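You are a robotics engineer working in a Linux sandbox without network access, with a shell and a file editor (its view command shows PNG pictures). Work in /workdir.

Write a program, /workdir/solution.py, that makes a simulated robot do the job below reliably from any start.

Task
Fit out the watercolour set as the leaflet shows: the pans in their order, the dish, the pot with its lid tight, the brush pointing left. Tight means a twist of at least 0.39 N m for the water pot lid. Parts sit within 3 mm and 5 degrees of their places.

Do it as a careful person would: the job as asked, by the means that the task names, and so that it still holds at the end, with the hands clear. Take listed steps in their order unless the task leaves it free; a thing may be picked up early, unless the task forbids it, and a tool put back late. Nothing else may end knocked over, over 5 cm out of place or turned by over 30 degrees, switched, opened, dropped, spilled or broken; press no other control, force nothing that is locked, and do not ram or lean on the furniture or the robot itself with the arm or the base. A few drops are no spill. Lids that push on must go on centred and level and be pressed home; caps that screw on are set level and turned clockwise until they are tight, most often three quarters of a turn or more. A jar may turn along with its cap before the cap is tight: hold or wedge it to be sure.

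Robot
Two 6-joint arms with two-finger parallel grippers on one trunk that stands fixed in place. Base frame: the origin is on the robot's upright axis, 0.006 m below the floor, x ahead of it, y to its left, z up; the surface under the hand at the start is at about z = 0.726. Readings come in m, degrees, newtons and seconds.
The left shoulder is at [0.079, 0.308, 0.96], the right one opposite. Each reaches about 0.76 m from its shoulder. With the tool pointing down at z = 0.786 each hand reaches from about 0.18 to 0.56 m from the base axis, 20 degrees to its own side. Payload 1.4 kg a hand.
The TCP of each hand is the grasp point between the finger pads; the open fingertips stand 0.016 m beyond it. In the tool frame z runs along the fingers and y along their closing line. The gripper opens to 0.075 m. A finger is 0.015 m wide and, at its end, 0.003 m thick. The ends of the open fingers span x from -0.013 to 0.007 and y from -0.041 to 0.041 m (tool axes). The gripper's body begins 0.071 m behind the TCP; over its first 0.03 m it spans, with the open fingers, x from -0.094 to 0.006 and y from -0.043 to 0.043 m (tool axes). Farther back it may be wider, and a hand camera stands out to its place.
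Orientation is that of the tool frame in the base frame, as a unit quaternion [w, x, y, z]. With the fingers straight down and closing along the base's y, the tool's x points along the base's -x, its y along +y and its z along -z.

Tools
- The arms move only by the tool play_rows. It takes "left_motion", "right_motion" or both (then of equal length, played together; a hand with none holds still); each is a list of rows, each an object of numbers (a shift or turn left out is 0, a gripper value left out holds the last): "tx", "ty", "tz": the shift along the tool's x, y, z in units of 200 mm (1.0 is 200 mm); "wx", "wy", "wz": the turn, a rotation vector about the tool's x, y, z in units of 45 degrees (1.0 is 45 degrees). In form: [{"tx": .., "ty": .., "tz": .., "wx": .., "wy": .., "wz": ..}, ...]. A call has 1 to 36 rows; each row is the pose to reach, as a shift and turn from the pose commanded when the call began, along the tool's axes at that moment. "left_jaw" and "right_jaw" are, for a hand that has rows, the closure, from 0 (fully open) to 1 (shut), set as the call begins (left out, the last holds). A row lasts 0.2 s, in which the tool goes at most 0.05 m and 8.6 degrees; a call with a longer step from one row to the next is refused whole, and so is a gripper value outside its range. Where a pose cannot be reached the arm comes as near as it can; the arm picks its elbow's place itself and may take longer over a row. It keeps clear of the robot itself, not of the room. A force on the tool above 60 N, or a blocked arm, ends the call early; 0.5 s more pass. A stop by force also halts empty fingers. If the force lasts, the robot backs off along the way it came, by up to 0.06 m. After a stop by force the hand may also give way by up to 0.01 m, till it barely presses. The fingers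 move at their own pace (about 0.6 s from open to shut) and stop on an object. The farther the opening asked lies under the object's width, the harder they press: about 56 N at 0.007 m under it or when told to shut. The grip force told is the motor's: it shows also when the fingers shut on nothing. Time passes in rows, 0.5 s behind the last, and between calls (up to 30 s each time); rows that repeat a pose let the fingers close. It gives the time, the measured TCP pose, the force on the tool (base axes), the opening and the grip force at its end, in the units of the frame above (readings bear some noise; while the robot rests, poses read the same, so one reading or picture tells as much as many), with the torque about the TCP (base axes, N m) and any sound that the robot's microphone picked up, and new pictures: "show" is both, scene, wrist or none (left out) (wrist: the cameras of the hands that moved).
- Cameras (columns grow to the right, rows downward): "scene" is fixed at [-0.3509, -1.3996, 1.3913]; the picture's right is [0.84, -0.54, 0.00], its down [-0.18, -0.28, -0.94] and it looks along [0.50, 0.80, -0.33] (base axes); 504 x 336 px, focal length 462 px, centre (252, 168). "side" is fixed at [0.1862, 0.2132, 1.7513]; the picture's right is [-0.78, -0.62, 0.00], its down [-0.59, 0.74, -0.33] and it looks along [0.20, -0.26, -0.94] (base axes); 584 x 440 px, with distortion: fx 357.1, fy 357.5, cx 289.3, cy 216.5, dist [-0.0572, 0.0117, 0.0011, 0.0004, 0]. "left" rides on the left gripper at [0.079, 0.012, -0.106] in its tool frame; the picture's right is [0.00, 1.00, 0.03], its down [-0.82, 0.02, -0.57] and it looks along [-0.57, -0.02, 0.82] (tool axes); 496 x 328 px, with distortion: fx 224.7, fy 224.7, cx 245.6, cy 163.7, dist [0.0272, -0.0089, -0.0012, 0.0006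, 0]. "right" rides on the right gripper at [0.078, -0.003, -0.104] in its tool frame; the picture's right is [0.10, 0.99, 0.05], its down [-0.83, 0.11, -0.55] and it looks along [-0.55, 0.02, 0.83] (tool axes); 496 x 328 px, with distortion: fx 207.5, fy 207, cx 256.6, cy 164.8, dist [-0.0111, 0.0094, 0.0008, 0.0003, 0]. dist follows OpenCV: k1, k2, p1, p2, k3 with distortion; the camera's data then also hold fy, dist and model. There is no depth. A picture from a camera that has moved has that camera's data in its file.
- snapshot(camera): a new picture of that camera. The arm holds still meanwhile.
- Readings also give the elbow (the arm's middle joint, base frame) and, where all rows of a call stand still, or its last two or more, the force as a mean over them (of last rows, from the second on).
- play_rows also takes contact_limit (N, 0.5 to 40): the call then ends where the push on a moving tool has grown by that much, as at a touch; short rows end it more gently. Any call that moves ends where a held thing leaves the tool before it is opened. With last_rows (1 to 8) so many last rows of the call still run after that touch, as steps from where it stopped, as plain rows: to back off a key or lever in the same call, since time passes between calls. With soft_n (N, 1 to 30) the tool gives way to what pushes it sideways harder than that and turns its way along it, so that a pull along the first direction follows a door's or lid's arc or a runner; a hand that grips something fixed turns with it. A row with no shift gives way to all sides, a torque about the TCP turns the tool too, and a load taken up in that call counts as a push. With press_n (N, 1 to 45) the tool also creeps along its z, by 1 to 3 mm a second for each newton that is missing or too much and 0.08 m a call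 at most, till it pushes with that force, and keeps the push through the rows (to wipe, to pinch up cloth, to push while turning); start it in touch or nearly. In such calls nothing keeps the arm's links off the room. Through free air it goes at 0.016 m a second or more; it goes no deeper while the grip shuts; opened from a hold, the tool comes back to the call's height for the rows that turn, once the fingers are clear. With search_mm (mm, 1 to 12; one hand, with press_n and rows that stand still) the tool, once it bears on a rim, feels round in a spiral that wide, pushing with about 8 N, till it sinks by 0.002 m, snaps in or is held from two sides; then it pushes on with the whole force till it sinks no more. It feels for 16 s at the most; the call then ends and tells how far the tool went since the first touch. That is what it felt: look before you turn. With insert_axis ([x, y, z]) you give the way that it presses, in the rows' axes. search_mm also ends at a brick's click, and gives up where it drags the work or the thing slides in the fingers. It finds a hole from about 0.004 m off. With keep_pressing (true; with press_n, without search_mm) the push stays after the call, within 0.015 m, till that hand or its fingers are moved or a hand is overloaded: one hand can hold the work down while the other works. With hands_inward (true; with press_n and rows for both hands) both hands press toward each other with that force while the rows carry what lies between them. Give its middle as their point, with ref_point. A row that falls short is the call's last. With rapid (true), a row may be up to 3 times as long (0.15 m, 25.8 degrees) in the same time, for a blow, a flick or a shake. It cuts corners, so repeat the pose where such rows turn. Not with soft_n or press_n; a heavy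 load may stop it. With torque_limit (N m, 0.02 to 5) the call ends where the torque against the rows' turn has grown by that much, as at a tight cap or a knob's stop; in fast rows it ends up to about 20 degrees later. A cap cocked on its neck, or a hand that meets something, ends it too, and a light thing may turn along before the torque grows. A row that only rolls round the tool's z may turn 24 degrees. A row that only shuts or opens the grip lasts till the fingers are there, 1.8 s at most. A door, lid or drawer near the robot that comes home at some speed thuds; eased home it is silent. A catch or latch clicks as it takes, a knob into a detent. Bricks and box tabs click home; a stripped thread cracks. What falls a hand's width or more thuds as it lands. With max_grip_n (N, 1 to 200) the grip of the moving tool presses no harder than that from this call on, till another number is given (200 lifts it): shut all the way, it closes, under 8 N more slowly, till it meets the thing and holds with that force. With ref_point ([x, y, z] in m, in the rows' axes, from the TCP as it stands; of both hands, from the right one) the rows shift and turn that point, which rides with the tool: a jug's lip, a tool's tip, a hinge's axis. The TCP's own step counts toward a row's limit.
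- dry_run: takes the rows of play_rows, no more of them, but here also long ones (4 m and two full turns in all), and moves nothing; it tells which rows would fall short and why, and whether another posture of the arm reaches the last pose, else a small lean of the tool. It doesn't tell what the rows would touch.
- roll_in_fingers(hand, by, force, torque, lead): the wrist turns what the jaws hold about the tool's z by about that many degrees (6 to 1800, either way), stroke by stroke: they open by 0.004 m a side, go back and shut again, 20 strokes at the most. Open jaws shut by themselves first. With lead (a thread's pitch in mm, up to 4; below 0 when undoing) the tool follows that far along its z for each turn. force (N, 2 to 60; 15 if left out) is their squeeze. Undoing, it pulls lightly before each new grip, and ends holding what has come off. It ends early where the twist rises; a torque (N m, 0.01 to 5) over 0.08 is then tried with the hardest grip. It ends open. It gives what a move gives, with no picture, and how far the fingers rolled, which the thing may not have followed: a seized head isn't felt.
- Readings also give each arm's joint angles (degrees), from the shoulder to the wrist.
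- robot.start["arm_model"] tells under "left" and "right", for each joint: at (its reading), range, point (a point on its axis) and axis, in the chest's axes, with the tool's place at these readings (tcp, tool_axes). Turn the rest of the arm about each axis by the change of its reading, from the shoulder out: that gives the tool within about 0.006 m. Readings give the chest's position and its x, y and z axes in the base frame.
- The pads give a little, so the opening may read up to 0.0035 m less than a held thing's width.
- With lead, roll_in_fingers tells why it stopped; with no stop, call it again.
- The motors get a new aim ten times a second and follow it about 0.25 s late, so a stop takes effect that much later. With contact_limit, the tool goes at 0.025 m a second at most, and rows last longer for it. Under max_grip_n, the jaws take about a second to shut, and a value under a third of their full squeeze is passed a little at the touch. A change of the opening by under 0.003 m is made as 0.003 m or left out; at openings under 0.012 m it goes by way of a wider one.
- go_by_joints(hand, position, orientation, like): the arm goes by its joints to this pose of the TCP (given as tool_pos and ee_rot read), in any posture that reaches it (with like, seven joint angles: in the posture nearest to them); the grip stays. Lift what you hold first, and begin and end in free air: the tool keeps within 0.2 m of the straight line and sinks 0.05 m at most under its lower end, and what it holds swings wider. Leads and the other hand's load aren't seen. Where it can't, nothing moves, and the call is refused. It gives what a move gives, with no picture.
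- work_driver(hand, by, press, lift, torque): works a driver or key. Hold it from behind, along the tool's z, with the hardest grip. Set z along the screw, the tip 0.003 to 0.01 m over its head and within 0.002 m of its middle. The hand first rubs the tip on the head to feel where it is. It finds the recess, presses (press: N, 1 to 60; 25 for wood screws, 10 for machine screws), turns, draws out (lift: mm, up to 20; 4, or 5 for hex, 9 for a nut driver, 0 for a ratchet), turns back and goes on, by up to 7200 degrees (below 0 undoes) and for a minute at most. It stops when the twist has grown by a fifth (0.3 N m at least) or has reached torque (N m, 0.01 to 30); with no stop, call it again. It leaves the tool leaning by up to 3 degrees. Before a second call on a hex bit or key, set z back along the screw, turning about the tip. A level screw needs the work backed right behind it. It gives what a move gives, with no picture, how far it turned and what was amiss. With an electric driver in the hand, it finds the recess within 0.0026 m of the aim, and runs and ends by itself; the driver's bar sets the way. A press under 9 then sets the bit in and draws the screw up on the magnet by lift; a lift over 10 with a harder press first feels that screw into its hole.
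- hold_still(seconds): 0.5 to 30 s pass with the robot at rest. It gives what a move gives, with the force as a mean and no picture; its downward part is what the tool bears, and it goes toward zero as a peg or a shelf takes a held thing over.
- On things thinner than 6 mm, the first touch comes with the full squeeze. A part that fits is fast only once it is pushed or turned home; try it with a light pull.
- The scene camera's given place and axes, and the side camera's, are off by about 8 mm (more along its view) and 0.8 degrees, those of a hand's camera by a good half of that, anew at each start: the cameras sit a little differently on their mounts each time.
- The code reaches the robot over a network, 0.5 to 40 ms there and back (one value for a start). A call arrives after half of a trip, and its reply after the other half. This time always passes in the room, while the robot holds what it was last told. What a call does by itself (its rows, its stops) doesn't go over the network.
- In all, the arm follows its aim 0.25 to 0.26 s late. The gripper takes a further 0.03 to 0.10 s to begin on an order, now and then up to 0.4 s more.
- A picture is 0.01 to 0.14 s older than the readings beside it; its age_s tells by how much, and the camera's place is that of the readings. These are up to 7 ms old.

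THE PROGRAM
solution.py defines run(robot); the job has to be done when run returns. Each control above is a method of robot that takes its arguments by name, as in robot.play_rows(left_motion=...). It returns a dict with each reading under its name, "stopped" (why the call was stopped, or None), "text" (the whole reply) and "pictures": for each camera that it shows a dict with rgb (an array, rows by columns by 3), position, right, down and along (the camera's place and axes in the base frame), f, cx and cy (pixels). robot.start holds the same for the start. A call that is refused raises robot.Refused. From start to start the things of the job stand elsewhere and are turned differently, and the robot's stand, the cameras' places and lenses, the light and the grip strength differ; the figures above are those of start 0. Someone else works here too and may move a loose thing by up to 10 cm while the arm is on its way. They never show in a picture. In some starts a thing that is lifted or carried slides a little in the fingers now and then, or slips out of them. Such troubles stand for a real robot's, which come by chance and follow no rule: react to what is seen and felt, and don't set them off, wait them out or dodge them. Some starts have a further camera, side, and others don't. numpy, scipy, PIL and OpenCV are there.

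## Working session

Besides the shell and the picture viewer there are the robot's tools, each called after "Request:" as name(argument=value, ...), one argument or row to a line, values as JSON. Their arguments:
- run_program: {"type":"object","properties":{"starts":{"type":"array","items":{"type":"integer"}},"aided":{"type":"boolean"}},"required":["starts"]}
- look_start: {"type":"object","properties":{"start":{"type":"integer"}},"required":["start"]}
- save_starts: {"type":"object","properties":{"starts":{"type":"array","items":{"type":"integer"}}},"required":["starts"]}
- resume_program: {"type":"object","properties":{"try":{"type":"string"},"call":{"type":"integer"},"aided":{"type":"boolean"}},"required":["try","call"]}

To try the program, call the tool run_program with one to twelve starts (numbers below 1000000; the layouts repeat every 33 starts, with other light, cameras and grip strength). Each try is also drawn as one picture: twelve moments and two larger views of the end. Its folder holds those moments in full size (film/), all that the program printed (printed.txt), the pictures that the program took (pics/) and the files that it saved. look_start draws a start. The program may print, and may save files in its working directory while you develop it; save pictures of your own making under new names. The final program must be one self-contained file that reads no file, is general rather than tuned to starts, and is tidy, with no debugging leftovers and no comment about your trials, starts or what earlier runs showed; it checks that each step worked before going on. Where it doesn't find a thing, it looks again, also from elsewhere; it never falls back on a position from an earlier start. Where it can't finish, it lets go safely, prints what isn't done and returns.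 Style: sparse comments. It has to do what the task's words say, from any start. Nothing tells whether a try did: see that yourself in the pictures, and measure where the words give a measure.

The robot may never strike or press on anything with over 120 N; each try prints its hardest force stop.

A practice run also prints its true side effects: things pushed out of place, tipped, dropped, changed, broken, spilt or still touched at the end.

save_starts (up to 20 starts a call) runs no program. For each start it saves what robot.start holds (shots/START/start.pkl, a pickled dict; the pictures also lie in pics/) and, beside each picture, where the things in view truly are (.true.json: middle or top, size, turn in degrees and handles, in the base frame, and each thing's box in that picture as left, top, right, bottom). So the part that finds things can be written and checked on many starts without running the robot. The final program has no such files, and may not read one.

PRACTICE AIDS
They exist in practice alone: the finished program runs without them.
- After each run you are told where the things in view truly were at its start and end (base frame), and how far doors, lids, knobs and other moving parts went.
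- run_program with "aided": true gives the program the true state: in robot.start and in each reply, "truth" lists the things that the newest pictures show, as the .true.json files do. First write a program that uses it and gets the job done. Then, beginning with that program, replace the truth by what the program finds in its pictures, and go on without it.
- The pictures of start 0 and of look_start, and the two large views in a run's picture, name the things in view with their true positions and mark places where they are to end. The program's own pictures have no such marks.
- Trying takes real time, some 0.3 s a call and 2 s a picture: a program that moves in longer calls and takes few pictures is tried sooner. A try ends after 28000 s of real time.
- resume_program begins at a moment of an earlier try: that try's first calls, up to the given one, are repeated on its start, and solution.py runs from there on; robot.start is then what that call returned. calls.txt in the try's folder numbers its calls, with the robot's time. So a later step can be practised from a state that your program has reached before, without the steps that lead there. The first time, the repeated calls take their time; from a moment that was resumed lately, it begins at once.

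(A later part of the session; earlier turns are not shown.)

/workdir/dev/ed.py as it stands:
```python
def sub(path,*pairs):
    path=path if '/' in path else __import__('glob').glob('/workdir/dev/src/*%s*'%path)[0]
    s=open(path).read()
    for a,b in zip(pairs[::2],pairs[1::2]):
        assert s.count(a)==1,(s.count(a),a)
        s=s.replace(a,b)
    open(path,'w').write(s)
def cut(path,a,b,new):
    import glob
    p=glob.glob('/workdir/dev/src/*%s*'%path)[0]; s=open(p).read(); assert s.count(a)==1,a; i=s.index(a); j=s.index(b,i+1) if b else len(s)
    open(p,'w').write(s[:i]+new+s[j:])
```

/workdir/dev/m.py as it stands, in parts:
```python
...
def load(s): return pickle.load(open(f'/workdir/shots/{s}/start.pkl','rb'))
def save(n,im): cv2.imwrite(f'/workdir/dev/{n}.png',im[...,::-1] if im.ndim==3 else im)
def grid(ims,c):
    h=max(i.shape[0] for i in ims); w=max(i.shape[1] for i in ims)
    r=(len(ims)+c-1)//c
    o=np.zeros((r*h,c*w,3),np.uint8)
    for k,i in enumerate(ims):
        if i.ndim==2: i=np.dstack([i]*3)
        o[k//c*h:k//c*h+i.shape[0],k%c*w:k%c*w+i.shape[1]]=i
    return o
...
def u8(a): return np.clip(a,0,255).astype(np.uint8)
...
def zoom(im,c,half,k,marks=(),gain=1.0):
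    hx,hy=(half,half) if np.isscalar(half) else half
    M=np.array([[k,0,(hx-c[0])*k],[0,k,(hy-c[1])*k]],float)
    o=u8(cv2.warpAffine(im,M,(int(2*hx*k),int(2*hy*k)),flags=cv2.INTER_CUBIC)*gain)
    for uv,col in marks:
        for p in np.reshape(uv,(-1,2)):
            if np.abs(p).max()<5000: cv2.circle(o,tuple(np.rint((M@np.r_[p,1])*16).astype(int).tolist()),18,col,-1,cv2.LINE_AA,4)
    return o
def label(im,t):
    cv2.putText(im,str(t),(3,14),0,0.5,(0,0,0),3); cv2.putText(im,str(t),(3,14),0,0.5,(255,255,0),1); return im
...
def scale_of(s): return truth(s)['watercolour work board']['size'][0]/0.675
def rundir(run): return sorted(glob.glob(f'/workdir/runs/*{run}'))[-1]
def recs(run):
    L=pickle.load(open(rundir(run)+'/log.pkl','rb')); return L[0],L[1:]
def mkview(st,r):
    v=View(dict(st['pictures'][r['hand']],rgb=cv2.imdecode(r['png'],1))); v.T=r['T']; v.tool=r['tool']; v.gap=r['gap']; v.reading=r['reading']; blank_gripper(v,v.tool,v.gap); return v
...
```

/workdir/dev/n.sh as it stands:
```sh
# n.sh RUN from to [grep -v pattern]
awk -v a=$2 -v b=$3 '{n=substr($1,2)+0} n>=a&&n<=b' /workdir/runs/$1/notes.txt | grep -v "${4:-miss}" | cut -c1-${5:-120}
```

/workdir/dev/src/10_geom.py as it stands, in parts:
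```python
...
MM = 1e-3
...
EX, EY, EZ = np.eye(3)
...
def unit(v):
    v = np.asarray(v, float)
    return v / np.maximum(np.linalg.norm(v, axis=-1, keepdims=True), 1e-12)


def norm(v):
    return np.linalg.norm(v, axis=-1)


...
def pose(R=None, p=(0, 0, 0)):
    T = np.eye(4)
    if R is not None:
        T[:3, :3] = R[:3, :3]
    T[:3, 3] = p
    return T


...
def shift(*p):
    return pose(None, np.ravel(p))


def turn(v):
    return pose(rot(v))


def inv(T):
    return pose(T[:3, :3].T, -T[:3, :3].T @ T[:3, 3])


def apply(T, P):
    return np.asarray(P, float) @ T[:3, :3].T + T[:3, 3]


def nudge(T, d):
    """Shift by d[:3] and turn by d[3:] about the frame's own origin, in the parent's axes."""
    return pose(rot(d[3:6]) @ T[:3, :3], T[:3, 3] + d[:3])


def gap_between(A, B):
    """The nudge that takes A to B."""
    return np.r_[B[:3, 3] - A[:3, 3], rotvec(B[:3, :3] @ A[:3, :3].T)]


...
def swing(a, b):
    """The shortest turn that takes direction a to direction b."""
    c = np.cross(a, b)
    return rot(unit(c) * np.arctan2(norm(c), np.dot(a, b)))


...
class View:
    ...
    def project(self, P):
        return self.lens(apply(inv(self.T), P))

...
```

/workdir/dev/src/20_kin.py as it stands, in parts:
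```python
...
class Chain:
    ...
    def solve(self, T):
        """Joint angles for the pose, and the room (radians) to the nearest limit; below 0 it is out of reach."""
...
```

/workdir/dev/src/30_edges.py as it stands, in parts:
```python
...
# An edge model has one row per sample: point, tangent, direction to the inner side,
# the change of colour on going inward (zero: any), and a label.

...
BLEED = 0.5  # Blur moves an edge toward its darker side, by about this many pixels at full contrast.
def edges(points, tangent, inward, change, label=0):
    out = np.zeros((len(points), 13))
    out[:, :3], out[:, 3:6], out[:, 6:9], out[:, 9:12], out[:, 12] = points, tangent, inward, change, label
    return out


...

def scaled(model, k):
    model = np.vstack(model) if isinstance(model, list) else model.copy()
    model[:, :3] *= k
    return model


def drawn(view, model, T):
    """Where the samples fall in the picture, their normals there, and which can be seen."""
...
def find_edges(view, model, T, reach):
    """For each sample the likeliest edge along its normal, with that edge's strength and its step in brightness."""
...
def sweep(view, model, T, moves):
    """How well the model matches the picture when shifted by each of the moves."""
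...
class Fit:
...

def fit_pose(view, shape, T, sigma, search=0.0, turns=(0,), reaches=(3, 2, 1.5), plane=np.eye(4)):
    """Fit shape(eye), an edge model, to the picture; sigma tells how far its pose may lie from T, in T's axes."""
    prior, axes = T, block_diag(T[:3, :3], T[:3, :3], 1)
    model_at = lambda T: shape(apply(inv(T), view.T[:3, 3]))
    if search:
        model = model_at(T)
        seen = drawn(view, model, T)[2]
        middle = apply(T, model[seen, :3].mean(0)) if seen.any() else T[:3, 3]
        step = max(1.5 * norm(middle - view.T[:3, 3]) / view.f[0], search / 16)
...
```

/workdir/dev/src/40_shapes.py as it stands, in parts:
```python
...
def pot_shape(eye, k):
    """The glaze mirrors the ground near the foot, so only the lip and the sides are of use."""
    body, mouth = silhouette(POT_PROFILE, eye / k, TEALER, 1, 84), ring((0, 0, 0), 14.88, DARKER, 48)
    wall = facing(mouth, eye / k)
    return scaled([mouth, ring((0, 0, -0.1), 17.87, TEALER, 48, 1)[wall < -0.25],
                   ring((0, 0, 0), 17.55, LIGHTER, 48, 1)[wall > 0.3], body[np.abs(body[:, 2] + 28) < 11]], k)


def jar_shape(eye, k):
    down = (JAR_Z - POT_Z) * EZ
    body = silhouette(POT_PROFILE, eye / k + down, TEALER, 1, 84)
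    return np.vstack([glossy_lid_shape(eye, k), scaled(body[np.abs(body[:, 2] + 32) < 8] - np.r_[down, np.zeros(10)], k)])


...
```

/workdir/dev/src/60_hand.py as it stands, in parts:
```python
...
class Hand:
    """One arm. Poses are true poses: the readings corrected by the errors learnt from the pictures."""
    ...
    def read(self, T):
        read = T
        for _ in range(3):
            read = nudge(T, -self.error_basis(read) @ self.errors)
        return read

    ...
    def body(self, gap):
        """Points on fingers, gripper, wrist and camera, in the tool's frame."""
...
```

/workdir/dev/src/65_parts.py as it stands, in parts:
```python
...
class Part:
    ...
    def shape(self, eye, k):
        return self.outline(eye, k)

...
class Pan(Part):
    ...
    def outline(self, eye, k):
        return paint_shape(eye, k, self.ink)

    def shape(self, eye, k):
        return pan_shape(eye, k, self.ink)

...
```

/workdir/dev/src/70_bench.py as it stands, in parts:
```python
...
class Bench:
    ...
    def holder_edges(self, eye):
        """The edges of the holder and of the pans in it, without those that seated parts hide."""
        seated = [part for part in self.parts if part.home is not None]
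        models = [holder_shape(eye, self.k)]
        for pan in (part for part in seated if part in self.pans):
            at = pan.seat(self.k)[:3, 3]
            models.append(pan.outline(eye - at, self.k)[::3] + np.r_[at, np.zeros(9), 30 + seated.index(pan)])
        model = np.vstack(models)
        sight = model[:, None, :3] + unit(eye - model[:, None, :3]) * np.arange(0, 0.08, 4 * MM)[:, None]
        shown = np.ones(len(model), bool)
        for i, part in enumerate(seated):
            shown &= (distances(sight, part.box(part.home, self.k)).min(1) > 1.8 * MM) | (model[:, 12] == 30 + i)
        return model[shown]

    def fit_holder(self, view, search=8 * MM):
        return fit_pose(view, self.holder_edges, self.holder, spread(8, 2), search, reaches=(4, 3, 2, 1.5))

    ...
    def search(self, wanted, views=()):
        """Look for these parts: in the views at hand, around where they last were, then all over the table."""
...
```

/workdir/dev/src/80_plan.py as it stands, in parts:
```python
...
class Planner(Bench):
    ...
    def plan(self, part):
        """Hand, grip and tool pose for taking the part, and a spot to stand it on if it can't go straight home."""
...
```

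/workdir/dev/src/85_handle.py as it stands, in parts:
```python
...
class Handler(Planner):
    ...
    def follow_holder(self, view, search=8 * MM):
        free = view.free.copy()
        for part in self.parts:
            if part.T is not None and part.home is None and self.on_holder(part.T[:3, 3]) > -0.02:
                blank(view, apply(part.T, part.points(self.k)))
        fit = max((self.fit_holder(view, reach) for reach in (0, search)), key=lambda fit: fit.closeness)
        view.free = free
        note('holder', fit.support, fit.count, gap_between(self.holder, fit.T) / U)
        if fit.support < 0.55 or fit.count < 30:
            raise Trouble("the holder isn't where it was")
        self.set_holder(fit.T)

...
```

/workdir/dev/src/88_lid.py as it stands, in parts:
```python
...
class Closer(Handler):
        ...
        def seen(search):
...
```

View /workdir/dev/a.png

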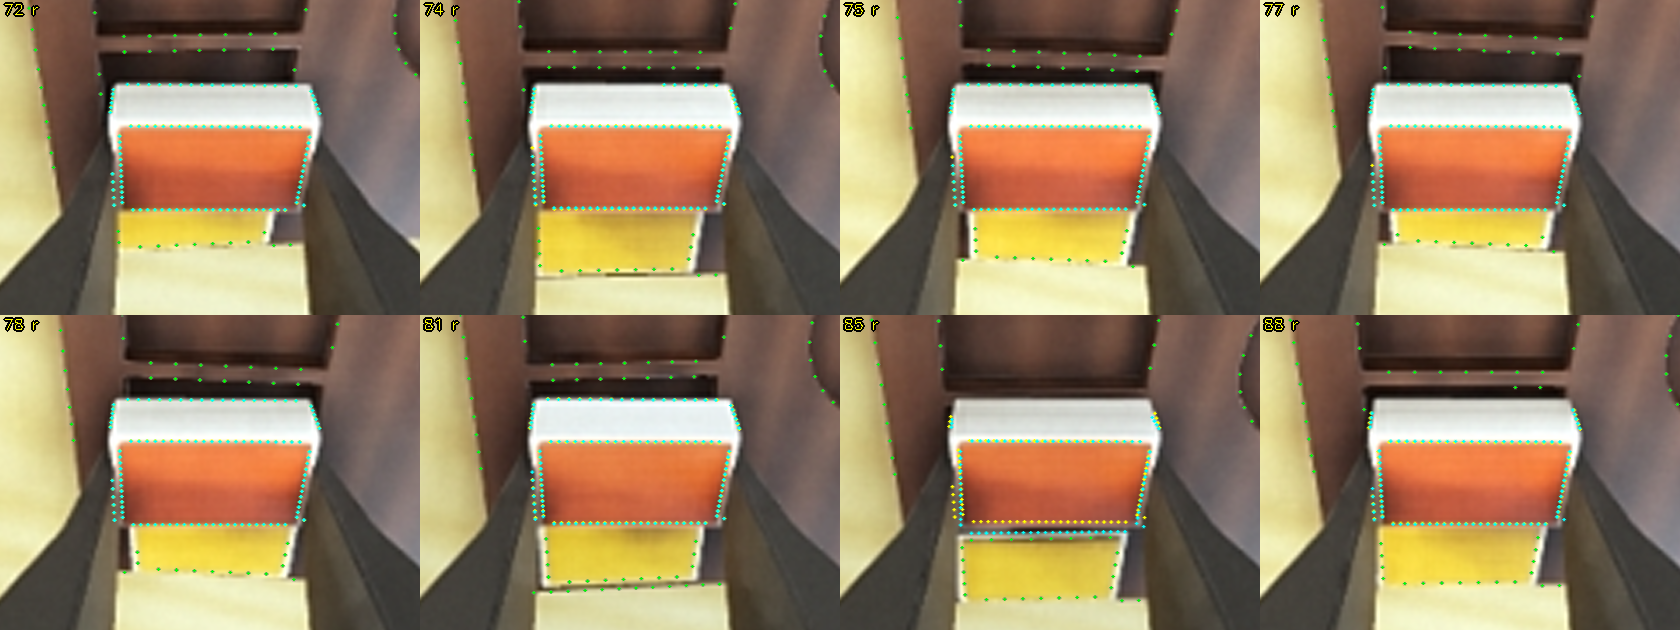

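```bash
cd /workdir/dev && cat > at.py <<'E'
import sys,re,glob
for d in sorted(glob.glob('../runs/%s_*'%sys.argv[1])):
    N=open(d+'/notes.txt').read().split('\n'); name=''; n=0; last=''; sk=None; cnt={}
    for l in N:
        g=re.match(r'#\d+ plan (.*?) [\d.e+-]+ .*(left|right) pitch (\S+) width (\S+)',l)
        if g: name='%s %s p%.0f w%.0f'%(g[1][:6],g[2][0],float(g[3]),float(g[4]))
        if ' meeting ' in l: name='jar'
        if ' sink ' in l and sk is None: sk=l.split()[2]
        if ' AT ' in l:
            a=' '.join('%.1f'%float(x) for x in re.search(r'\[(.*?)\]',l)[1].split())
            cnt[name]=cnt.get(name,0)+(sk is not None)
            if sk is not None and re.search(sys.argv[2],name) and (cnt[name]<=int(sys.argv[3]) or float(a.split()[2])<-3): print(d[17:],l.split()[0],name,'| hover',' '.join(last.split()[:2]),'| slid',sk,'| end',a)
            sk=None; last=a
E
python3 at.py 021 'yell|oran|dish' 2;  python3 at.py 021 'pot|lid|jar|clos|brush' 2
```

```text
0 #46 yellow l p10 w41 | hover 1.5 1.6 | slid -3.27 | end 1.1 1.6 1.1 -0.7 2.5 0.1
0 #53 yellow l p10 w41 | hover 1.8 1.6 | slid -3.76 | end 1.4 1.3 1.0 -0.9 2.6 -0.1
0 #70 yellow l p10 w41 | hover -3.1 -2.8 | slid -3.17 | end -0.7 -0.2 -3.8 -2.6 4.2 -0.7
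0 #79 orange l p10 w41 | hover 1.9 1.1 | slid -2.47 | end 1.6 0.9 0.4 -0.6 2.4 0.0
0 #83 orange l p10 w41 | hover 1.9 -2.2 | slid -1.1 | end 3.2 -2.1 1.3 -3.0 2.4 -0.3
0 #107 orange l p10 w41 | hover -1.8 -2.3 | slid -3.19 | end -0.7 -0.1 -3.4 -2.7 4.3 -0.7
0 #147 dish r p10 w50 | hover -0.4 3.1 | slid -3.92 | end 2.3 -0.7 5.5 0.1 -4.1 -0.1
0 #148 dish r p10 w50 | hover 2.3 -0.7 | slid -2.02 | end 1.7 0.0 1.9 -1.4 1.8 0.6
0 #177 dish r p10 w50 | hover -3.6 -0.8 | slid -3.48 | end 1.3 -0.1 -3.7 -1.1 4.9 1.0
1 #48 yellow l p20 w26 | hover -0.7 -2.1 | slid -0.72 | end 0.4 -1.6 -0.1 -0.4 0.5 -0.4
1 #52 yellow l p20 w26 | hover 2.2 -1.7 | slid -1.05 | end 2.5 0.4 -0.1 1.1 -1.4 -0.3
1 #72 yellow l p20 w26 | hover -1.6 -2.1 | slid -3.02 | end 0.3 -0.1 -4.4 -0.2 1.2 -0.6
1 #81 orange l p10 w42 | hover 0.6 1.8 | slid -0.578 | end 1.6 1.9 0.0 0.4 -1.1 -0.7
1 #84 orange l p10 w42 | hover 1.4 -1.9 | slid -1.16 | end 2.3 0.6 -0.4 -0.6 -1.4 -0.8
1 #86 orange l p10 w42 | hover -2.4 1.9 | slid -2.93 | end -0.1 -0.3 -4.7 0.7 0.8 -0.3
1 #94 dish r p10 w51 | hover -0.2 -1.2 | slid -3.16 | end 0.2 -0.6 -4.8 -0.8 0.5 1.2
10 #64 yellow l p10 w44 | hover -1.4 -1.3 | slid -0.64 | end -0.7 -1.3 0.0 -0.9 1.2 -1.5
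10 #68 yellow l p10 w44 | hover -1.6 1.5 | slid -3.28 | end -0.2 -0.4 -4.1 0.1 1.1 -0.2
10 #77 orange l p10 w44 | hover -1.7 -1.0 | slid -4.28 | end -0.8 0.6 -4.7 -0.7 1.0 -1.0
10 #86 dish r p20 w54 | hover 1.4 -0.6 | slid 0.0647 | end 12.2 0.6 1.9 -0.2 -2.7 0.4
10 #90 dish r p20 w54 | hover -3.5 -0.1 | slid -2.62 | end -1.0 1.1 -3.5 0.5 -0.0 0.5
10 #119 dish l p10 w54 | hover 0.7 3.2 | slid -1.71 | end 0.9 -0.3 -4.9 -0.2 -0.5 0.1
3 #57 yellow r p20 w42 | hover 1.6 -2.4 | slid 0.158 | end 1.1 -2.4 0.7 -1.8 -1.1 0.6
3 #59 yellow r p20 w42 | hover 2.4 1.7 | slid -1.64 | end 1.1 0.3 -3.7 0.4 -0.6 0.2
3 #74 orange r p10 w42 | hover -1.9 -2.4 | slid 1.21 | end -1.7 -1.7 2.4 -1.3 0.8 0.3
3 #79 orange r p10 w42 | hover -0.9 2.5 | slid 0.715 | end -4.2 -1.1 1.3 0.5 1.3 0.5
3 #218 dish r p10 w51 | hover -1.8 -0.3 | slid -3.33 | end -1.1 -0.6 -3.7 0.0 0.8 0.2
6 #52 yellow r p28 w44 | hover -0.8 1.7 | slid -3.43 | end -0.1 -0.0 -4.2 0.3 1.6 0.4
6 #66 orange r p28 w44 | hover 0.9 -2.3 | slid -0.519 | end 0.3 -2.8 -0.3 -1.6 -0.1 0.0
6 #69 orange r p28 w44 | hover 2.1 1.2 | slid -3.18 | end 0.6 0.3 -4.2 0.5 -0.8 0.3
0 #186 pot r p10 w41 | hover -2.5 0.1 | slid -1.93 | end -1.4 1.5 -1.1 0.7 1.2 1.3
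0 #188 pot r p10 w41 | hover 2.1 0.2 | slid -5.29 | end 0.3 0.6 -12.1 0.2 -0.8 0.2
0 #196 lid r p10 w42 | hover 2.4 -0.3 | slid -1.89 | end 0.6 -0.0 -0.8 0.1 0.8 1.0
0 #198 lid r p10 w42 | hover -3.2 0.8 | slid -1.72 | end -2.5 0.9 -0.3 -0.3 0.3 0.9
0 #208 lid r p10 w42 | hover 1.5 0.2 | slid -2.32 | end 0.3 -0.8 -6.0 0.4 0.8 1.1
0 #254 jar | hover -2.5 -0.5 | slid -3.6 | end -0.4 0.6 -5.3 0.2 0.4 1.0
0 #258 jar | hover 1.9 -0.9 | slid -3.54 | end -0.5 0.3 -12.1 -0.0 -0.4 0.1
1 #114 pot r p10 w42 | hover -2.0 -1.4 | slid -1.97 | end -0.6 -2.0 5.1 -2.0 4.4 -0.2
1 #116 pot r p10 w42 | hover -2.6 -0.9 | slid -3.43 | end 0.3 0.0 -4.6 -0.1 0.4 1.0
1 #118 pot r p10 w42 | hover 2.0 0.5 | slid -2.54 | end 0.6 -0.2 -4.4 -0.2 -0.3 0.2
1 #123 pot r p10 w42 | hover 4.2 1.4 | slid -4.18 | end 0.5 0.1 -13.3 0.1 -0.9 0.3
1 #133 lid r p10 w42 | hover -1.9 1.0 | slid -3.55 | end 0.0 -0.2 -5.6 0.1 -0.5 0.3
1 #173 jar | hover 1.7 1.6 | slid -3.15 | end -0.8 -0.9 -13.2 -0.0 -0.2 0.6
1 #183 closed r p10 w42 | hover -2.6 -0.2 | slid -3.64 | end 0.5 -0.5 -5.8 -0.7 0.8 0.8
1 #185 closed r p10 w42 | hover 1.3 0.8 | slid -3.2 | end 0.9 -0.5 -5.5 -0.2 -0.3 0.3
1 #188 closed r p10 w42 | hover -2.1 -2.1 | slid -3.62 | end 1.0 -0.1 -6.0 -0.2 0.8 0.9
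1 #190 closed r p10 w42 | hover 2.9 1.7 | slid -2.88 | end 1.5 -0.3 -5.6 0.0 -0.7 0.1
1 #199 closed r p10 w42 | hover 2.9 0.5 | slid -3.69 | end 2.0 0.1 -6.1 0.0 -0.7 0.1
1 #203 closed r p10 w42 | hover 2.7 2.1 | slid -2.71 | end 2.3 0.1 -6.2 0.2 -0.7 -0.0
1 #213 closed r p10 w42 | hover -2.4 -1.2 | slid -3.4 | end 0.0 -0.5 -13.0 -0.1 0.8 0.7
1 #223 brush r p10 w11 | hover 0.0 1.3 | slid -4 | end 0.0 -0.1 -4.8 -1.7 -0.6 -0.0
1 #228 brush r p10 w11 | hover 0.3 -1.2 | slid -3.95 | end -0.9 0.1 -4.6 -1.7 -0.6 0.6
1 #232 brush r p10 w11 | hover -0.9 -0.4 | slid -2.88 | end 1.2 0.4 -4.6 -1.9 -0.7 0.3
1 #235 brush r p10 w11 | hover -0.2 0.6 | slid -3.42 | end 0.7 0.2 -4.8 -1.8 -0.8 -0.1
1 #241 brush r p10 w11 | hover 0.9 0.1 | slid -2.43 | end 0.0 0.3 -4.3 -1.6 -0.9 0.1
1 #244 brush r p10 w11 | hover -1.1 -0.2 | slid -3.2 | end -1.4 -0.2 -4.1 -1.7 -0.3 0.4
1 #247 brush r p10 w11 | hover -0.9 0.3 | slid -3.26 | end -0.6 0.2 -4.2 -2.0 -0.6 0.3
1 #252 brush r p10 w11 | hover 0.6 0.2 | slid -3.18 | end -0.5 0.2 -4.3 -1.8 -0.8 -0.0
1 #258 brush r p10 w11 | hover 0.1 0.4 | slid -2.16 | end -0.8 -0.1 -3.9 -1.9 -0.2 0.5
1 #262 brush r p10 w11 | hover 0.9 0.1 | slid -2.92 | end -0.1 -0.3 -4.1 -1.6 -0.5 0.2
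1 #265 brush r p10 w11 | hover -1.2 -0.5 | slid -3.15 | end -0.5 0.1 -4.0 -1.7 -0.4 0.2
1 #268 brush r p10 w11 | hover 0.7 0.0 | slid -2.84 | end -1.1 -0.2 -4.0 -1.6 -0.3 0.1
1 #274 brush r p10 w11 | hover -1.2 -0.4 | slid -2.91 | end -1.9 -0.0 -4.4 -1.9 -0.1 0.7
1 #278 brush r p10 w11 | hover -0.4 0.9 | slid -3.4 | end 0.8 -0.2 -4.8 -2.1 -0.8 0.0
1 #281 brush r p10 w11 | hover -0.9 0.3 | slid -3.74 | end 0.2 0.4 -4.8 -1.9 -0.7 0.2
1 #286 brush r p10 w11 | hover -0.0 0.1 | slid -3.96 | end -0.3 -0.3 -4.7 -1.8 -0.7 0.3
1 #292 brush r p10 w11 | hover 0.8 -0.7 | slid -3.04 | end -0.1 0.2 -3.9 -1.8 -0.4 0.6
1 #295 brush r p10 w11 | hover -0.8 0.3 | slid -2.99 | end 0.0 -0.1 -4.2 -1.7 -0.9 0.2
1 #298 brush r p10 w11 | hover 0.2 1.2 | slid -2.8 | end -0.1 0.4 -4.2 -1.6 -0.7 0.1
1 #301 brush r p10 w11 | hover -0.4 -0.1 | slid -2.67 | end -1.1 0.6 -4.0 -1.5 -0.2 0.0
10 #137 pot l p28 w44 | hover 1.2 -1.3 | slid -1.61 | end 2.9 -2.9 -12.3 -1.1 -0.5 -0.1
10 #153 lid l p28 w45 | hover -1.7 1.1 | slid -1.61 | end 1.5 -1.7 -6.9 -0.5 0.1 -0.4
10 #201 jar | hover -0.2 2.4 | slid -3.75 | end 0.2 -1.0 -14.2 0.4 0.3 -0.7
3 #226 pot r p10 w42 | hover 1.1 -1.8 | slid -1.89 | end 0.6 -3.1 -13.0 0.1 0.3 1.0
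3 #235 pot l p10 w42 | hover -2.4 -1.9 | slid -4.21 | end 2.0 0.3 -13.7 -0.3 -0.1 -0.4
3 #244 lid r p10 w42 | hover -0.8 2.1 | slid -0.682 | end -0.1 -3.5 -4.3 -0.7 -0.9 0.6
3 #253 lid l p10 w42 | hover -0.6 -1.3 | slid 0.597 | end -0.8 0.1 6.3 7.5 -6.3 -0.4
3 #259 lid l p10 w42 | hover 0.1 2.9 | slid -1.55 | end 0.2 0.3 1.7 -0.8 -0.5 -0.4
3 #263 lid l p10 w42 | hover -1.1 -3.7 | slid -3.24 | end 0.2 1.7 -6.3 0.8 -0.9 -0.4
3 #303 jar | hover 0.8 -1.1 | slid -3.69 | end 0.7 -0.5 -13.3 -0.5 -0.8 0.9
3 #312 brush r p10 w11 | hover 1.2 0.5 | slid -3.52 | end 0.1 -0.5 -8.3 -0.2 -0.2 0.2
6 #117 pot r p0 w44 | hover -0.4 -1.8 | slid -4.22 | end -1.3 -2.7 -10.5 -9.2 5.8 0.9
6 #125 lid r p28 w45 | hover -1.9 2.4 | slid -1.39 | end -1.7 1.7 0.1 0.2 0.0 0.7
6 #129 lid r p28 w45 | hover 1.1 -2.3 | slid -1.45 | end -0.5 1.3 -6.4 0.6 0.2 0.1
6 #164 jar | hover 2.2 -1.0 | slid -2.63 | end 1.8 -1.8 -1.0 -0.6 -0.5 1.1
6 #166 jar | hover -1.9 1.7 | slid -2.75 | end 0.5 -0.2 -4.3 0.8 0.3 0.3
6 #170 jar | hover 1.4 -2.2 | slid -3.92 | end 0.2 -0.2 -5.0 -0.7 -0.2 0.9
6 #172 jar | hover -2.0 3.0 | slid -5.03 | end 0.7 0.0 -13.3 0.7 0.1 0.1
```

```bash
cd /workdir/dev && cat > t.py <<'E'
from m import *
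X=[];Y=[];A=[];Yb=[];Q=[];Yq=[];AC=[]
for s in(10,6,2):
    o=pickle.load(open(rundir('020_start%d'%s)+'/servo.pkl','rb')); st,L=recs('020_start%d'%s)
    class R: start=st
    for p in range(3):
        oo=o[352*p:352*p+352]; h=Hand(R,('left','right')[oo[0][0]])
        for pol in(6,):
            I=range(32*pol,32*pol+32)
            X+=[gap_between(np.eye(4),inv(oo[i-1][6])@oo[i][6])/U for i in I]
            y=np.array([gap_between(np.eye(4),inv(oo[i][6])@oo[i][7])/U for i in I]); y-=y.mean(0); Y+=list(y)
            AC.append([(y[k:]*y[:-k]).mean(0)/y.var(0) for k in(1,2,3)])
            A+=[oo[i][6][:3,3]/MM for i in I]; y=np.array([gap_between(oo[i][6],oo[i][7])/U for i in I]); Yb+=list(y-y.mean(0))
X,Y,A,Yb=map(np.array,(X,Y,A,Yb)); print(Y.std(0),'kurt',(Y**4).mean(0)/Y.var(0)**2); print(np.mean(AC,0).round(2))
for nm,x,y,n in(('rel',X,Y,6),('abs',A,Yb,3)):
  for j in range(n):
    D=1/np.linspace(1/4,1/0.45,8000)*(1 if j<3 else 0.225)
    c=np.abs(np.exp(2j*np.pi*x[:,j][None]/D[:,None])@y[:,j])/len(y)/y[:,j].std()
    print(nm,j,D[c.argmax()].round(3),c.max().round(2))
print(np.corrcoef(Y.T).round(2))
E
python3 t.py
```

```text
[0.719 0.395 0.505 0.114 0.157 0.105] kurt [3.216 3.106 2.47  2.525 2.339 2.606]
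[[-0.04  0.11 -0.05 -0.05 -0.04  0.12]
 [ 0.04 -0.06  0.01  0.01  0.12 -0.07]
 [-0.08 -0.11  0.02 -0.07 -0.08  0.02]]
rel 0 1.461 0.11
rel 1 0.59 0.12
rel 2 0.503 0.13
rel 3 0.118 0.11
rel 4 0.872 0.14
rel 5 0.104 0.13
abs 0 1.061 0.17
abs 1 1.004 0.15
abs 2 0.699 0.13
[[ 1.   -0.02  0.48 -0.14  0.61 -0.02]
 [-0.02  1.    0.   -0.   -0.   -0.01]
 [ 0.48  0.    1.   -0.09  0.43 -0.07]
 [-0.14 -0.   -0.09  1.   -0.19  0.09]
 [ 0.61 -0.    0.43 -0.19  1.   -0.11]
 [-0.02 -0.01 -0.07  0.09 -0.11  1.  ]]
```

```bash
cd /workdir/dev && cat > tr.py <<'E'
# tr.py RUN pattern [max per start] : frames at which a TROUBLE matching the pattern was noted
from m import *
o=[]
for d in sorted(glob.glob('../runs/%s_*'%sys.argv[1])):
    N=open(d+'/notes.txt').read().split('\n'); hits=[(int(l[1:].split()[0]),l,N[j-1]) for j,l in enumerate(N) if re.search(sys.argv[2],l)]
    if not hits: continue
    st,L=recs(d[8:]); seen={}
    for i,l,p in hits:
        key=l.split(' ',1)[1][:22]; seen[key]=seen.get(key,0)+1
        if seen[key]>int((sys.argv+[1])[3]) or len(o)>=12: continue
        r=L[i]; v=mkview(st,r); F=[f for f in r['fits'] if len(f[0])]; print(d[17:],l[:50],'|',p[:80])
        c=np.clip(F[-1][0].mean(0),(110,80),(386,248)) if F else (248,160)
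        o.append(label(zoom(v.rgb,c,(110,80),1.8,[(f[0][::2],(255,255,0)) for f in F[-1:]]),'%s %d'%(d[17:],i)))
save('a',grid(o,min(4,len(o))))
E
python3 tr.py 021 "(dish|pot|brush) isn't|brush is out|wasn't found"; sh n.sh 021_start0 272 280 'miss\|loose'; grep -h "plan brush" ../runs/021_start*/notes.txt | cut -c1-110 | awk 'NR%3==1'
```

```text
0 #110 TROUBLE the dish isn't where it was | #110 dish 0.543 82 [ 1.46 1.64 0.58 -0. -0. -0. ] loose 0.0582 4.57
0 #265 TROUBLE the brush isn't where it was | #265 brush 0.517 60 [ 0.01 0.01 -0.02 0. 0. -0.08] loose 0.0329 0.632
0 #280 TROUBLE the brush is out of reach | #280 reach 0 [-0.03 -0.01 -5.21 -0.15 -0.53 0.25]
1 #103 TROUBLE the pot isn't where it was | #103 pot 0.374 37 [-0.14 0.65 0.65 0. -0. 0. ] loose 0.0598 4.47
10 #102 TROUBLE the holder wasn't found again | #98 TROUBLE the dish doesn't go in
10 #205 TROUBLE the brush isn't where it was | #205 brush 0.3 18 [ 2.78 0.31 -0.02 -0. -0. 0.1 ] loose 0.0283 1.31
10 #215 TROUBLE the brush is out of reach | #215 reach 15 [-1.71 0.61 -6.48 -0.13 1.02 0.11]
3 #317 TROUBLE the brush isn't where it was | #317 brush 0.632 12 [-2.33 -0.02 1.39 -0. 0. 0.49] loose 0.0229 0.282
6 #71 TROUBLE the dish isn't where it was | #71 dish 0.539 82 [ 5.13 3.32 3.1 -0. -0. -0. ] loose 0.0432 6.28
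6 #194 TROUBLE the brush isn't where it was | #194 brush 0.431 53 [-5.8 -4.93 3.1 -0. -0. -6.27] loose 0.0333 4.43
#272 plan brush 0.306 0.27 0.0356 0.00222 right pitch 0 width 10.7 False
#274 reach 15 [ 2.48 0.65 -1. 0.2 -0.11 0.29]
#275 reach 15 [-0.39 0.19 -0.8 0.09 0.11 -0.3 ]
#276 reach 0 [-0.3 -0.09 -4.57 -0.03 -0.44 0.47]
#277 reach 0 [-0.11 0.04 -5.11 -0.15 -0.32 0.33]
#278 reach 0 [-0.14 -0.08 -5.04 -0.03 -0.54 0.29]
#279 reach 0 [-0.12 -0.1 -4.78 -0.03 -0.31 0.27]
#280 reach 0 [-0.03 -0.01 -5.21 -0.15 -0.53 0.25]
#280 TROUBLE the brush is out of reach
#259 plan brush 0.00445 0.00222 0.00222 0.00222 right pitch 10 width 10.7 False
#285 plan brush 9.78 9.75 0.0356 0.00222 right pitch 0 width 10.7 False
#308 plan brush 0.00444 0.00222 0.00222 0.00222 right pitch 10 width 10.7 False
#321 plan brush 8.82 8.79 0.0356 0.00222 right pitch 0 width 10.7 False
#214 plan brush 0.00444 0.00222 0.00222 0.00222 right pitch 10 width 10.9 False
#219 plan brush 2.39 1.62 0.766 0.681 right pitch 30 width 11.4 False
#244 plan brush 1.12 0.368 0.751 0.664 right pitch 30 width 11.4 False
#313 plan brush 9.81 9.77 0.0356 0.00222 left pitch 0 width 10.9 False
#325 plan brush 8.59 8.55 0.0356 0.00222 left pitch 0 width 10.9 False
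#335 plan brush 0.943 0.908 0.0356 0.00222 left pitch 0 width 10.9 False
#178 plan brush 0.168 0.165 0.00222 0.00222 right pitch 10 width 11.5 False
#193 plan brush 0.161 0.159 0.00222 0.00222 right pitch 10 width 11.5 False
#208 plan brush 0.158 0.156 0.00222 0.00222 right pitch 10 width 11.5 False
```

View /workdir/dev/a.png

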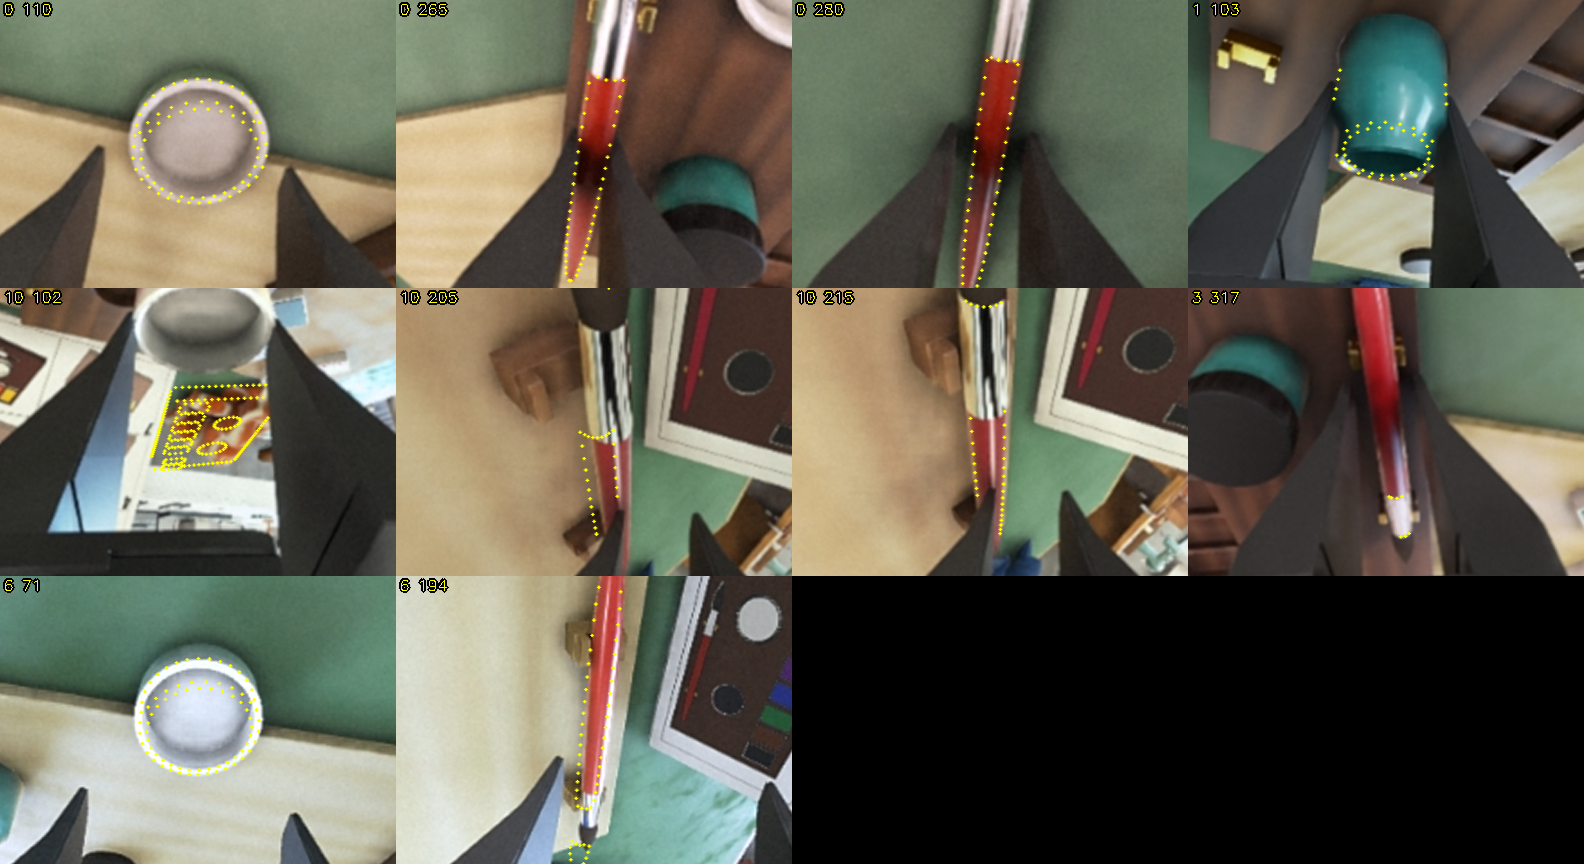

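```bash
cd /workdir/dev && cat > t.py <<'E'
from m import *
o=[]
for s,idx in((1,(215,222,223)),(3,(311,312,313))):
    st,L=recs('021_start%d'%s)
    for i in idx:
        r=L[i]; v=mkview(st,r); F=[f for f in r['fits'] if len(f[0])]
        o.append(label(zoom(v.rgb,(250,164),(85,164),1.6,[(f[0][::2],(255,255,0)) for f in (F[0],F[-1])]),'%d %d'%(s,i)))
save('a',grid(o,6))
E
python3 t.py; sh n.sh 021_start1 99 103 'miss'; sh n.sh 021_start1 222 223 'miss'; ls ../runs/021_start1/film
```

```text
#99 pot 0.832 84 [-0.16 0.08 0.88 -0. -0. -0. ] loose 0.000581 0.462
#99 entry [ 0.94 0.34 -0. ] 0 [0.01 0. ]
#100 pot 0.755 77 [ 0.22 -0.46 -0.49 -0.01 -0. -0. ] loose 0.0416 0.915
#100 holder 1 168 [-0.54 0.04 -0.6 0. -0.26 0.23]
#101 pot 0.755 77 [-0.04 0.14 0.12 -0. -0. -0. ] loose 0.0427 1.19
#101 holder 1 160 [-0.37 1.05 0.07 0.3 0.1 0.1 ]
#101 AT [ 0.18 -1.2 6.37 -1.78 4.09 -0.28] F [-2.3, -0.7, 0.5]
#102 pot 0.755 77 [-0.04 0.17 0.14 -0.01 0. -0. ] loose 0.0361 1.65
#102 holder 1 157 [-0.24 -0.09 -0.11 -0.1 -0. 0.08]
#102 AT [-2. -1.38 5.87 -1.69 4.53 0.07] F [-2.9, -0.7, 1.8]
#102 sink -1.97 -3.37
#102 sink -3.37 -5.23
#102 sink -5.23 -7.2
#102 sink -7.2 -9.83
#102 sink -9.83 -10.1
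#103 pot 0.374 37 [-0.14 0.65 0.65 0. -0. 0. ] loose 0.0598 4.47
#103 TROUBLE the pot isn't where it was
#222 brush 0.65 78 [-0.11 0.05 -0.24 -0. -0. 0.01] loose -0.0585 1.88
#222 holder 0.881 177 [-0.72 0.23 -0.13 0.04 0.12 0.25]
#222 AT [ 0.04 1.28 6.86 0.25 -0.03 -0.41] F [-0.6, 0.0, 2.9]
#222 sink -4 -6.35
#222 sink -6.35 -6.35
#223 brush 0.65 78 [-0.15 -0.18 0.3 -0. 0. 0.05] loose -0.0387 1.93
#223 holder 0.829 165 [-1.13 0.08 0.32 0.46 -1.56 0.1 ]
#223 AT [ 0.01 -0.15 -4.75 -1.73 -0.6 -0.03] F [-2.6, -2.1, 21.8]
00_0s.png
01_50s.png
02_89s.png
03_144s.png
04_264s.png
05_364s.png
06_561s.png
07_731s.png
08_902s.png
09_1112s.png
10_1299s.png
11_1529s.png
```

View /workdir/dev/a.png

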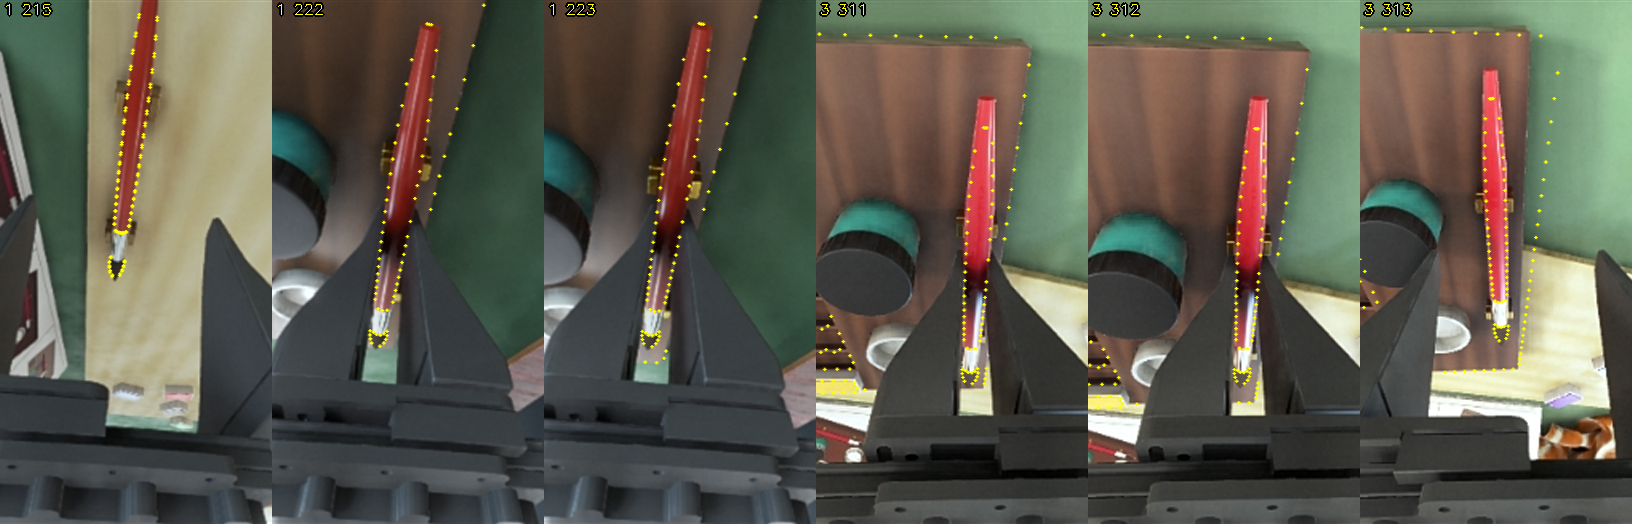

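```bash
cd /workdir/dev && grep -c "glossy" src/30_edges.py; python3 - <<'E'
from ed import *
sub('edges','''# the change of colour on going inward (zero: any), and a label.''','''# the change of colour on going inward (zero: any), a label, and whether it is a glossy outline.''',
'np.zeros((len(points), 13))','np.zeros((len(points), 14))',
'''def scaled(model, k):
    model = np.vstack(model) if isinstance(model, list) else model.copy()
    model[:, :3] *= k
    return model
''','''def scaled(model, k, origin=0.0):
    model = np.vstack(model) if isinstance(model, list) else model.copy()
    model[:, :3] = model[:, :3] * k + origin
    return model


def glossy(model):
    """A glossy body mirrors the ground along its outline, so its width in a picture tells little."""
    return np.column_stack([model[:, :13], np.ones(len(model))])
''')
cut('edges','def fit_pose(',None,'''def likely_starts(view, shape, T, search, turns, plane):
    """The few shifts within the plane, and turns, of T at which the shape matches best."""
    model = shape(apply(inv(T), view.T[:3, 3]))
    seen = drawn(view, model, T)[2]
    middle = apply(T, model[seen, :3].mean(0)) if seen.any() else T[:3, 3]
    step = max(1.5 * norm(middle - view.T[:3, 3]) / view.f[0], search / 16)
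    span = np.arange(-np.ceil(search / step), np.ceil(search / step) + 1) * step
    moves = np.array([(x, y) for x in span for y in span if np.hypot(x, y) <= search + step / 2]) @ plane[:3, :2].T
    starts = [shift(middle) @ turn(EZ * a) @ shift(-middle) @ T for a in turns]
    scores = np.array([sweep(view, shape(apply(inv(start), view.T[:3, 3])), start, moves) for start in starts])
    score = scores.max(0) - 0.02 * (norm(moves) / search) ** 2
    least = score.max() - 0.35 * abs(score.max())
    for _ in range(3):
        if score.max() >= least:
            i = score.argmax()
            yield shift(moves[i]) @ starts[scores[:, i].argmax()]
            score[norm(moves - moves[i]) < 3.1 * step] = -np.inf


def pull_onto_edges(view, shape, T, prior, sigma, reaches):
    axes = block_diag(prior[:3, :3], prior[:3, :3], 1, 1)
    weight_prior, usual = axes / np.r_[sigma, 0.1, 1.5] ** 2 @ axes.T, np.array([BLEED, 0])
    bias = usual
    for reach in reaches:
        model = shape(apply(inv(T), view.T[:3, 3]))
        target, normal, strength, contrast, seen = find_edges(view, model, T, reach)
        good = strength > 0.012
        if good.sum() < 8:
            return Fit(T)
        P, normal, target = model[good, :3], normal[good], target[good]
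        trust, biased = np.minimum(strength[good] / 0.07, 1.0), np.column_stack([contrast, model[:, 13]])[good]
        for _ in range(4):
            W = apply(T, P)
            now = view.project(W)
            error = np.sum((target - now) * normal, 1) + biased @ bias
            J = np.column_stack([np.sum((view.project(W + 1e-5 * e) - now) * normal, 1) for e in np.eye(3)]) / 1e-5
            J = np.hstack([J, np.cross(W - T[:3, 3], J), -biased])
            w = trust / (1 + (error / (0.35 * reach)) ** 2) / 0.6 ** 2
            d = np.linalg.solve(J.T @ (J * w[:, None]) + weight_prior,
                                J.T @ (w * error) - weight_prior @ np.r_[gap_between(prior, T), bias - usual])
            T, bias = nudge(T, d), bias + d[6:]
        error = error - J @ d
    agree = (np.abs(error) < 0.9) & (trust > 0.3)
    closeness = np.exp(-2 * error[agree] ** 2).sum() / seen.sum()
    return Fit(T, agree.sum() / seen.sum(), int(agree.sum()), closeness, (model[good], target, error, trust))


def closest(fits):
    return max(fits, key=lambda fit: fit.closeness * min(fit.count, 30))


def fit_pose(view, shape, T, sigma, search=0.0, turns=(0,), reaches=(3, 2, 1.5), plane=np.eye(4)):
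    """Fit shape(eye), an edge model, to the picture; sigma tells how far its pose may lie from T, in T's axes."""
    starts = likely_starts(view, shape, T, search, turns, plane) if search else [T]
    return closest(pull_onto_edges(view, shape, start, T, sigma, reaches) for start in starts)
''')
sub('bench','''            models.append(pan.outline(eye - at, self.k)[::3] + np.r_[at, np.zeros(9), 30 + seated.index(pan)])
''','''            models.append(scaled(pan.outline(eye - at, self.k)[::3], 1, at))
            models[-1][:, 12] = 30 + seated.index(pan)
''')
sub('shapes','body[np.abs(body[:, 2] + 28) < 11]], k)','glossy(body[np.abs(body[:, 2] + 28) < 11])], k)',
'scaled(body[np.abs(body[:, 2] + 32) < 8] - np.r_[down, np.zeros(10)], k)','scaled(glossy(body[np.abs(body[:, 2] + 32) < 8]), k, -down * k)')
sub('handle','max((self.fit_holder(view, reach) for reach in (0, search)), key=lambda fit: fit.closeness)','closest(self.fit_holder(view, reach) for reach in (0, search))')
E
cat > t.py <<'E'
from m import *
o=[]
for s,idx in((0,(260,262,264,276)),(1,(215,222)),(3,(305,311)),(10,(215,))):
    st,L=recs('021_start%d'%s); k=scale_of(s)*MM
    for i in idx:
        r=L[i]; v=mkview(st,r); T=r['fits'][0][2]
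        eye=apply(inv(T),v.T[:3,3]); R=pose(swing(EZ,unit(eye*[0,1,1])))
        xs=np.arange(-115,125,0.16)*k; ys=np.arange(-9,9,0.16)*k
        im,ok=v.plan(T@R,xs,ys); im=u8(im)
        for x in(-96.4,-65.5,-34.4,96.4): im[::4,int((x+115)/0.16)]=(0,255,255)
        o.append(label(im,'%d %d eye %s'%(s,i,(eye/k).round())))
save('a',grid(o,1))
E
python3 t.py
```

```text
0
```

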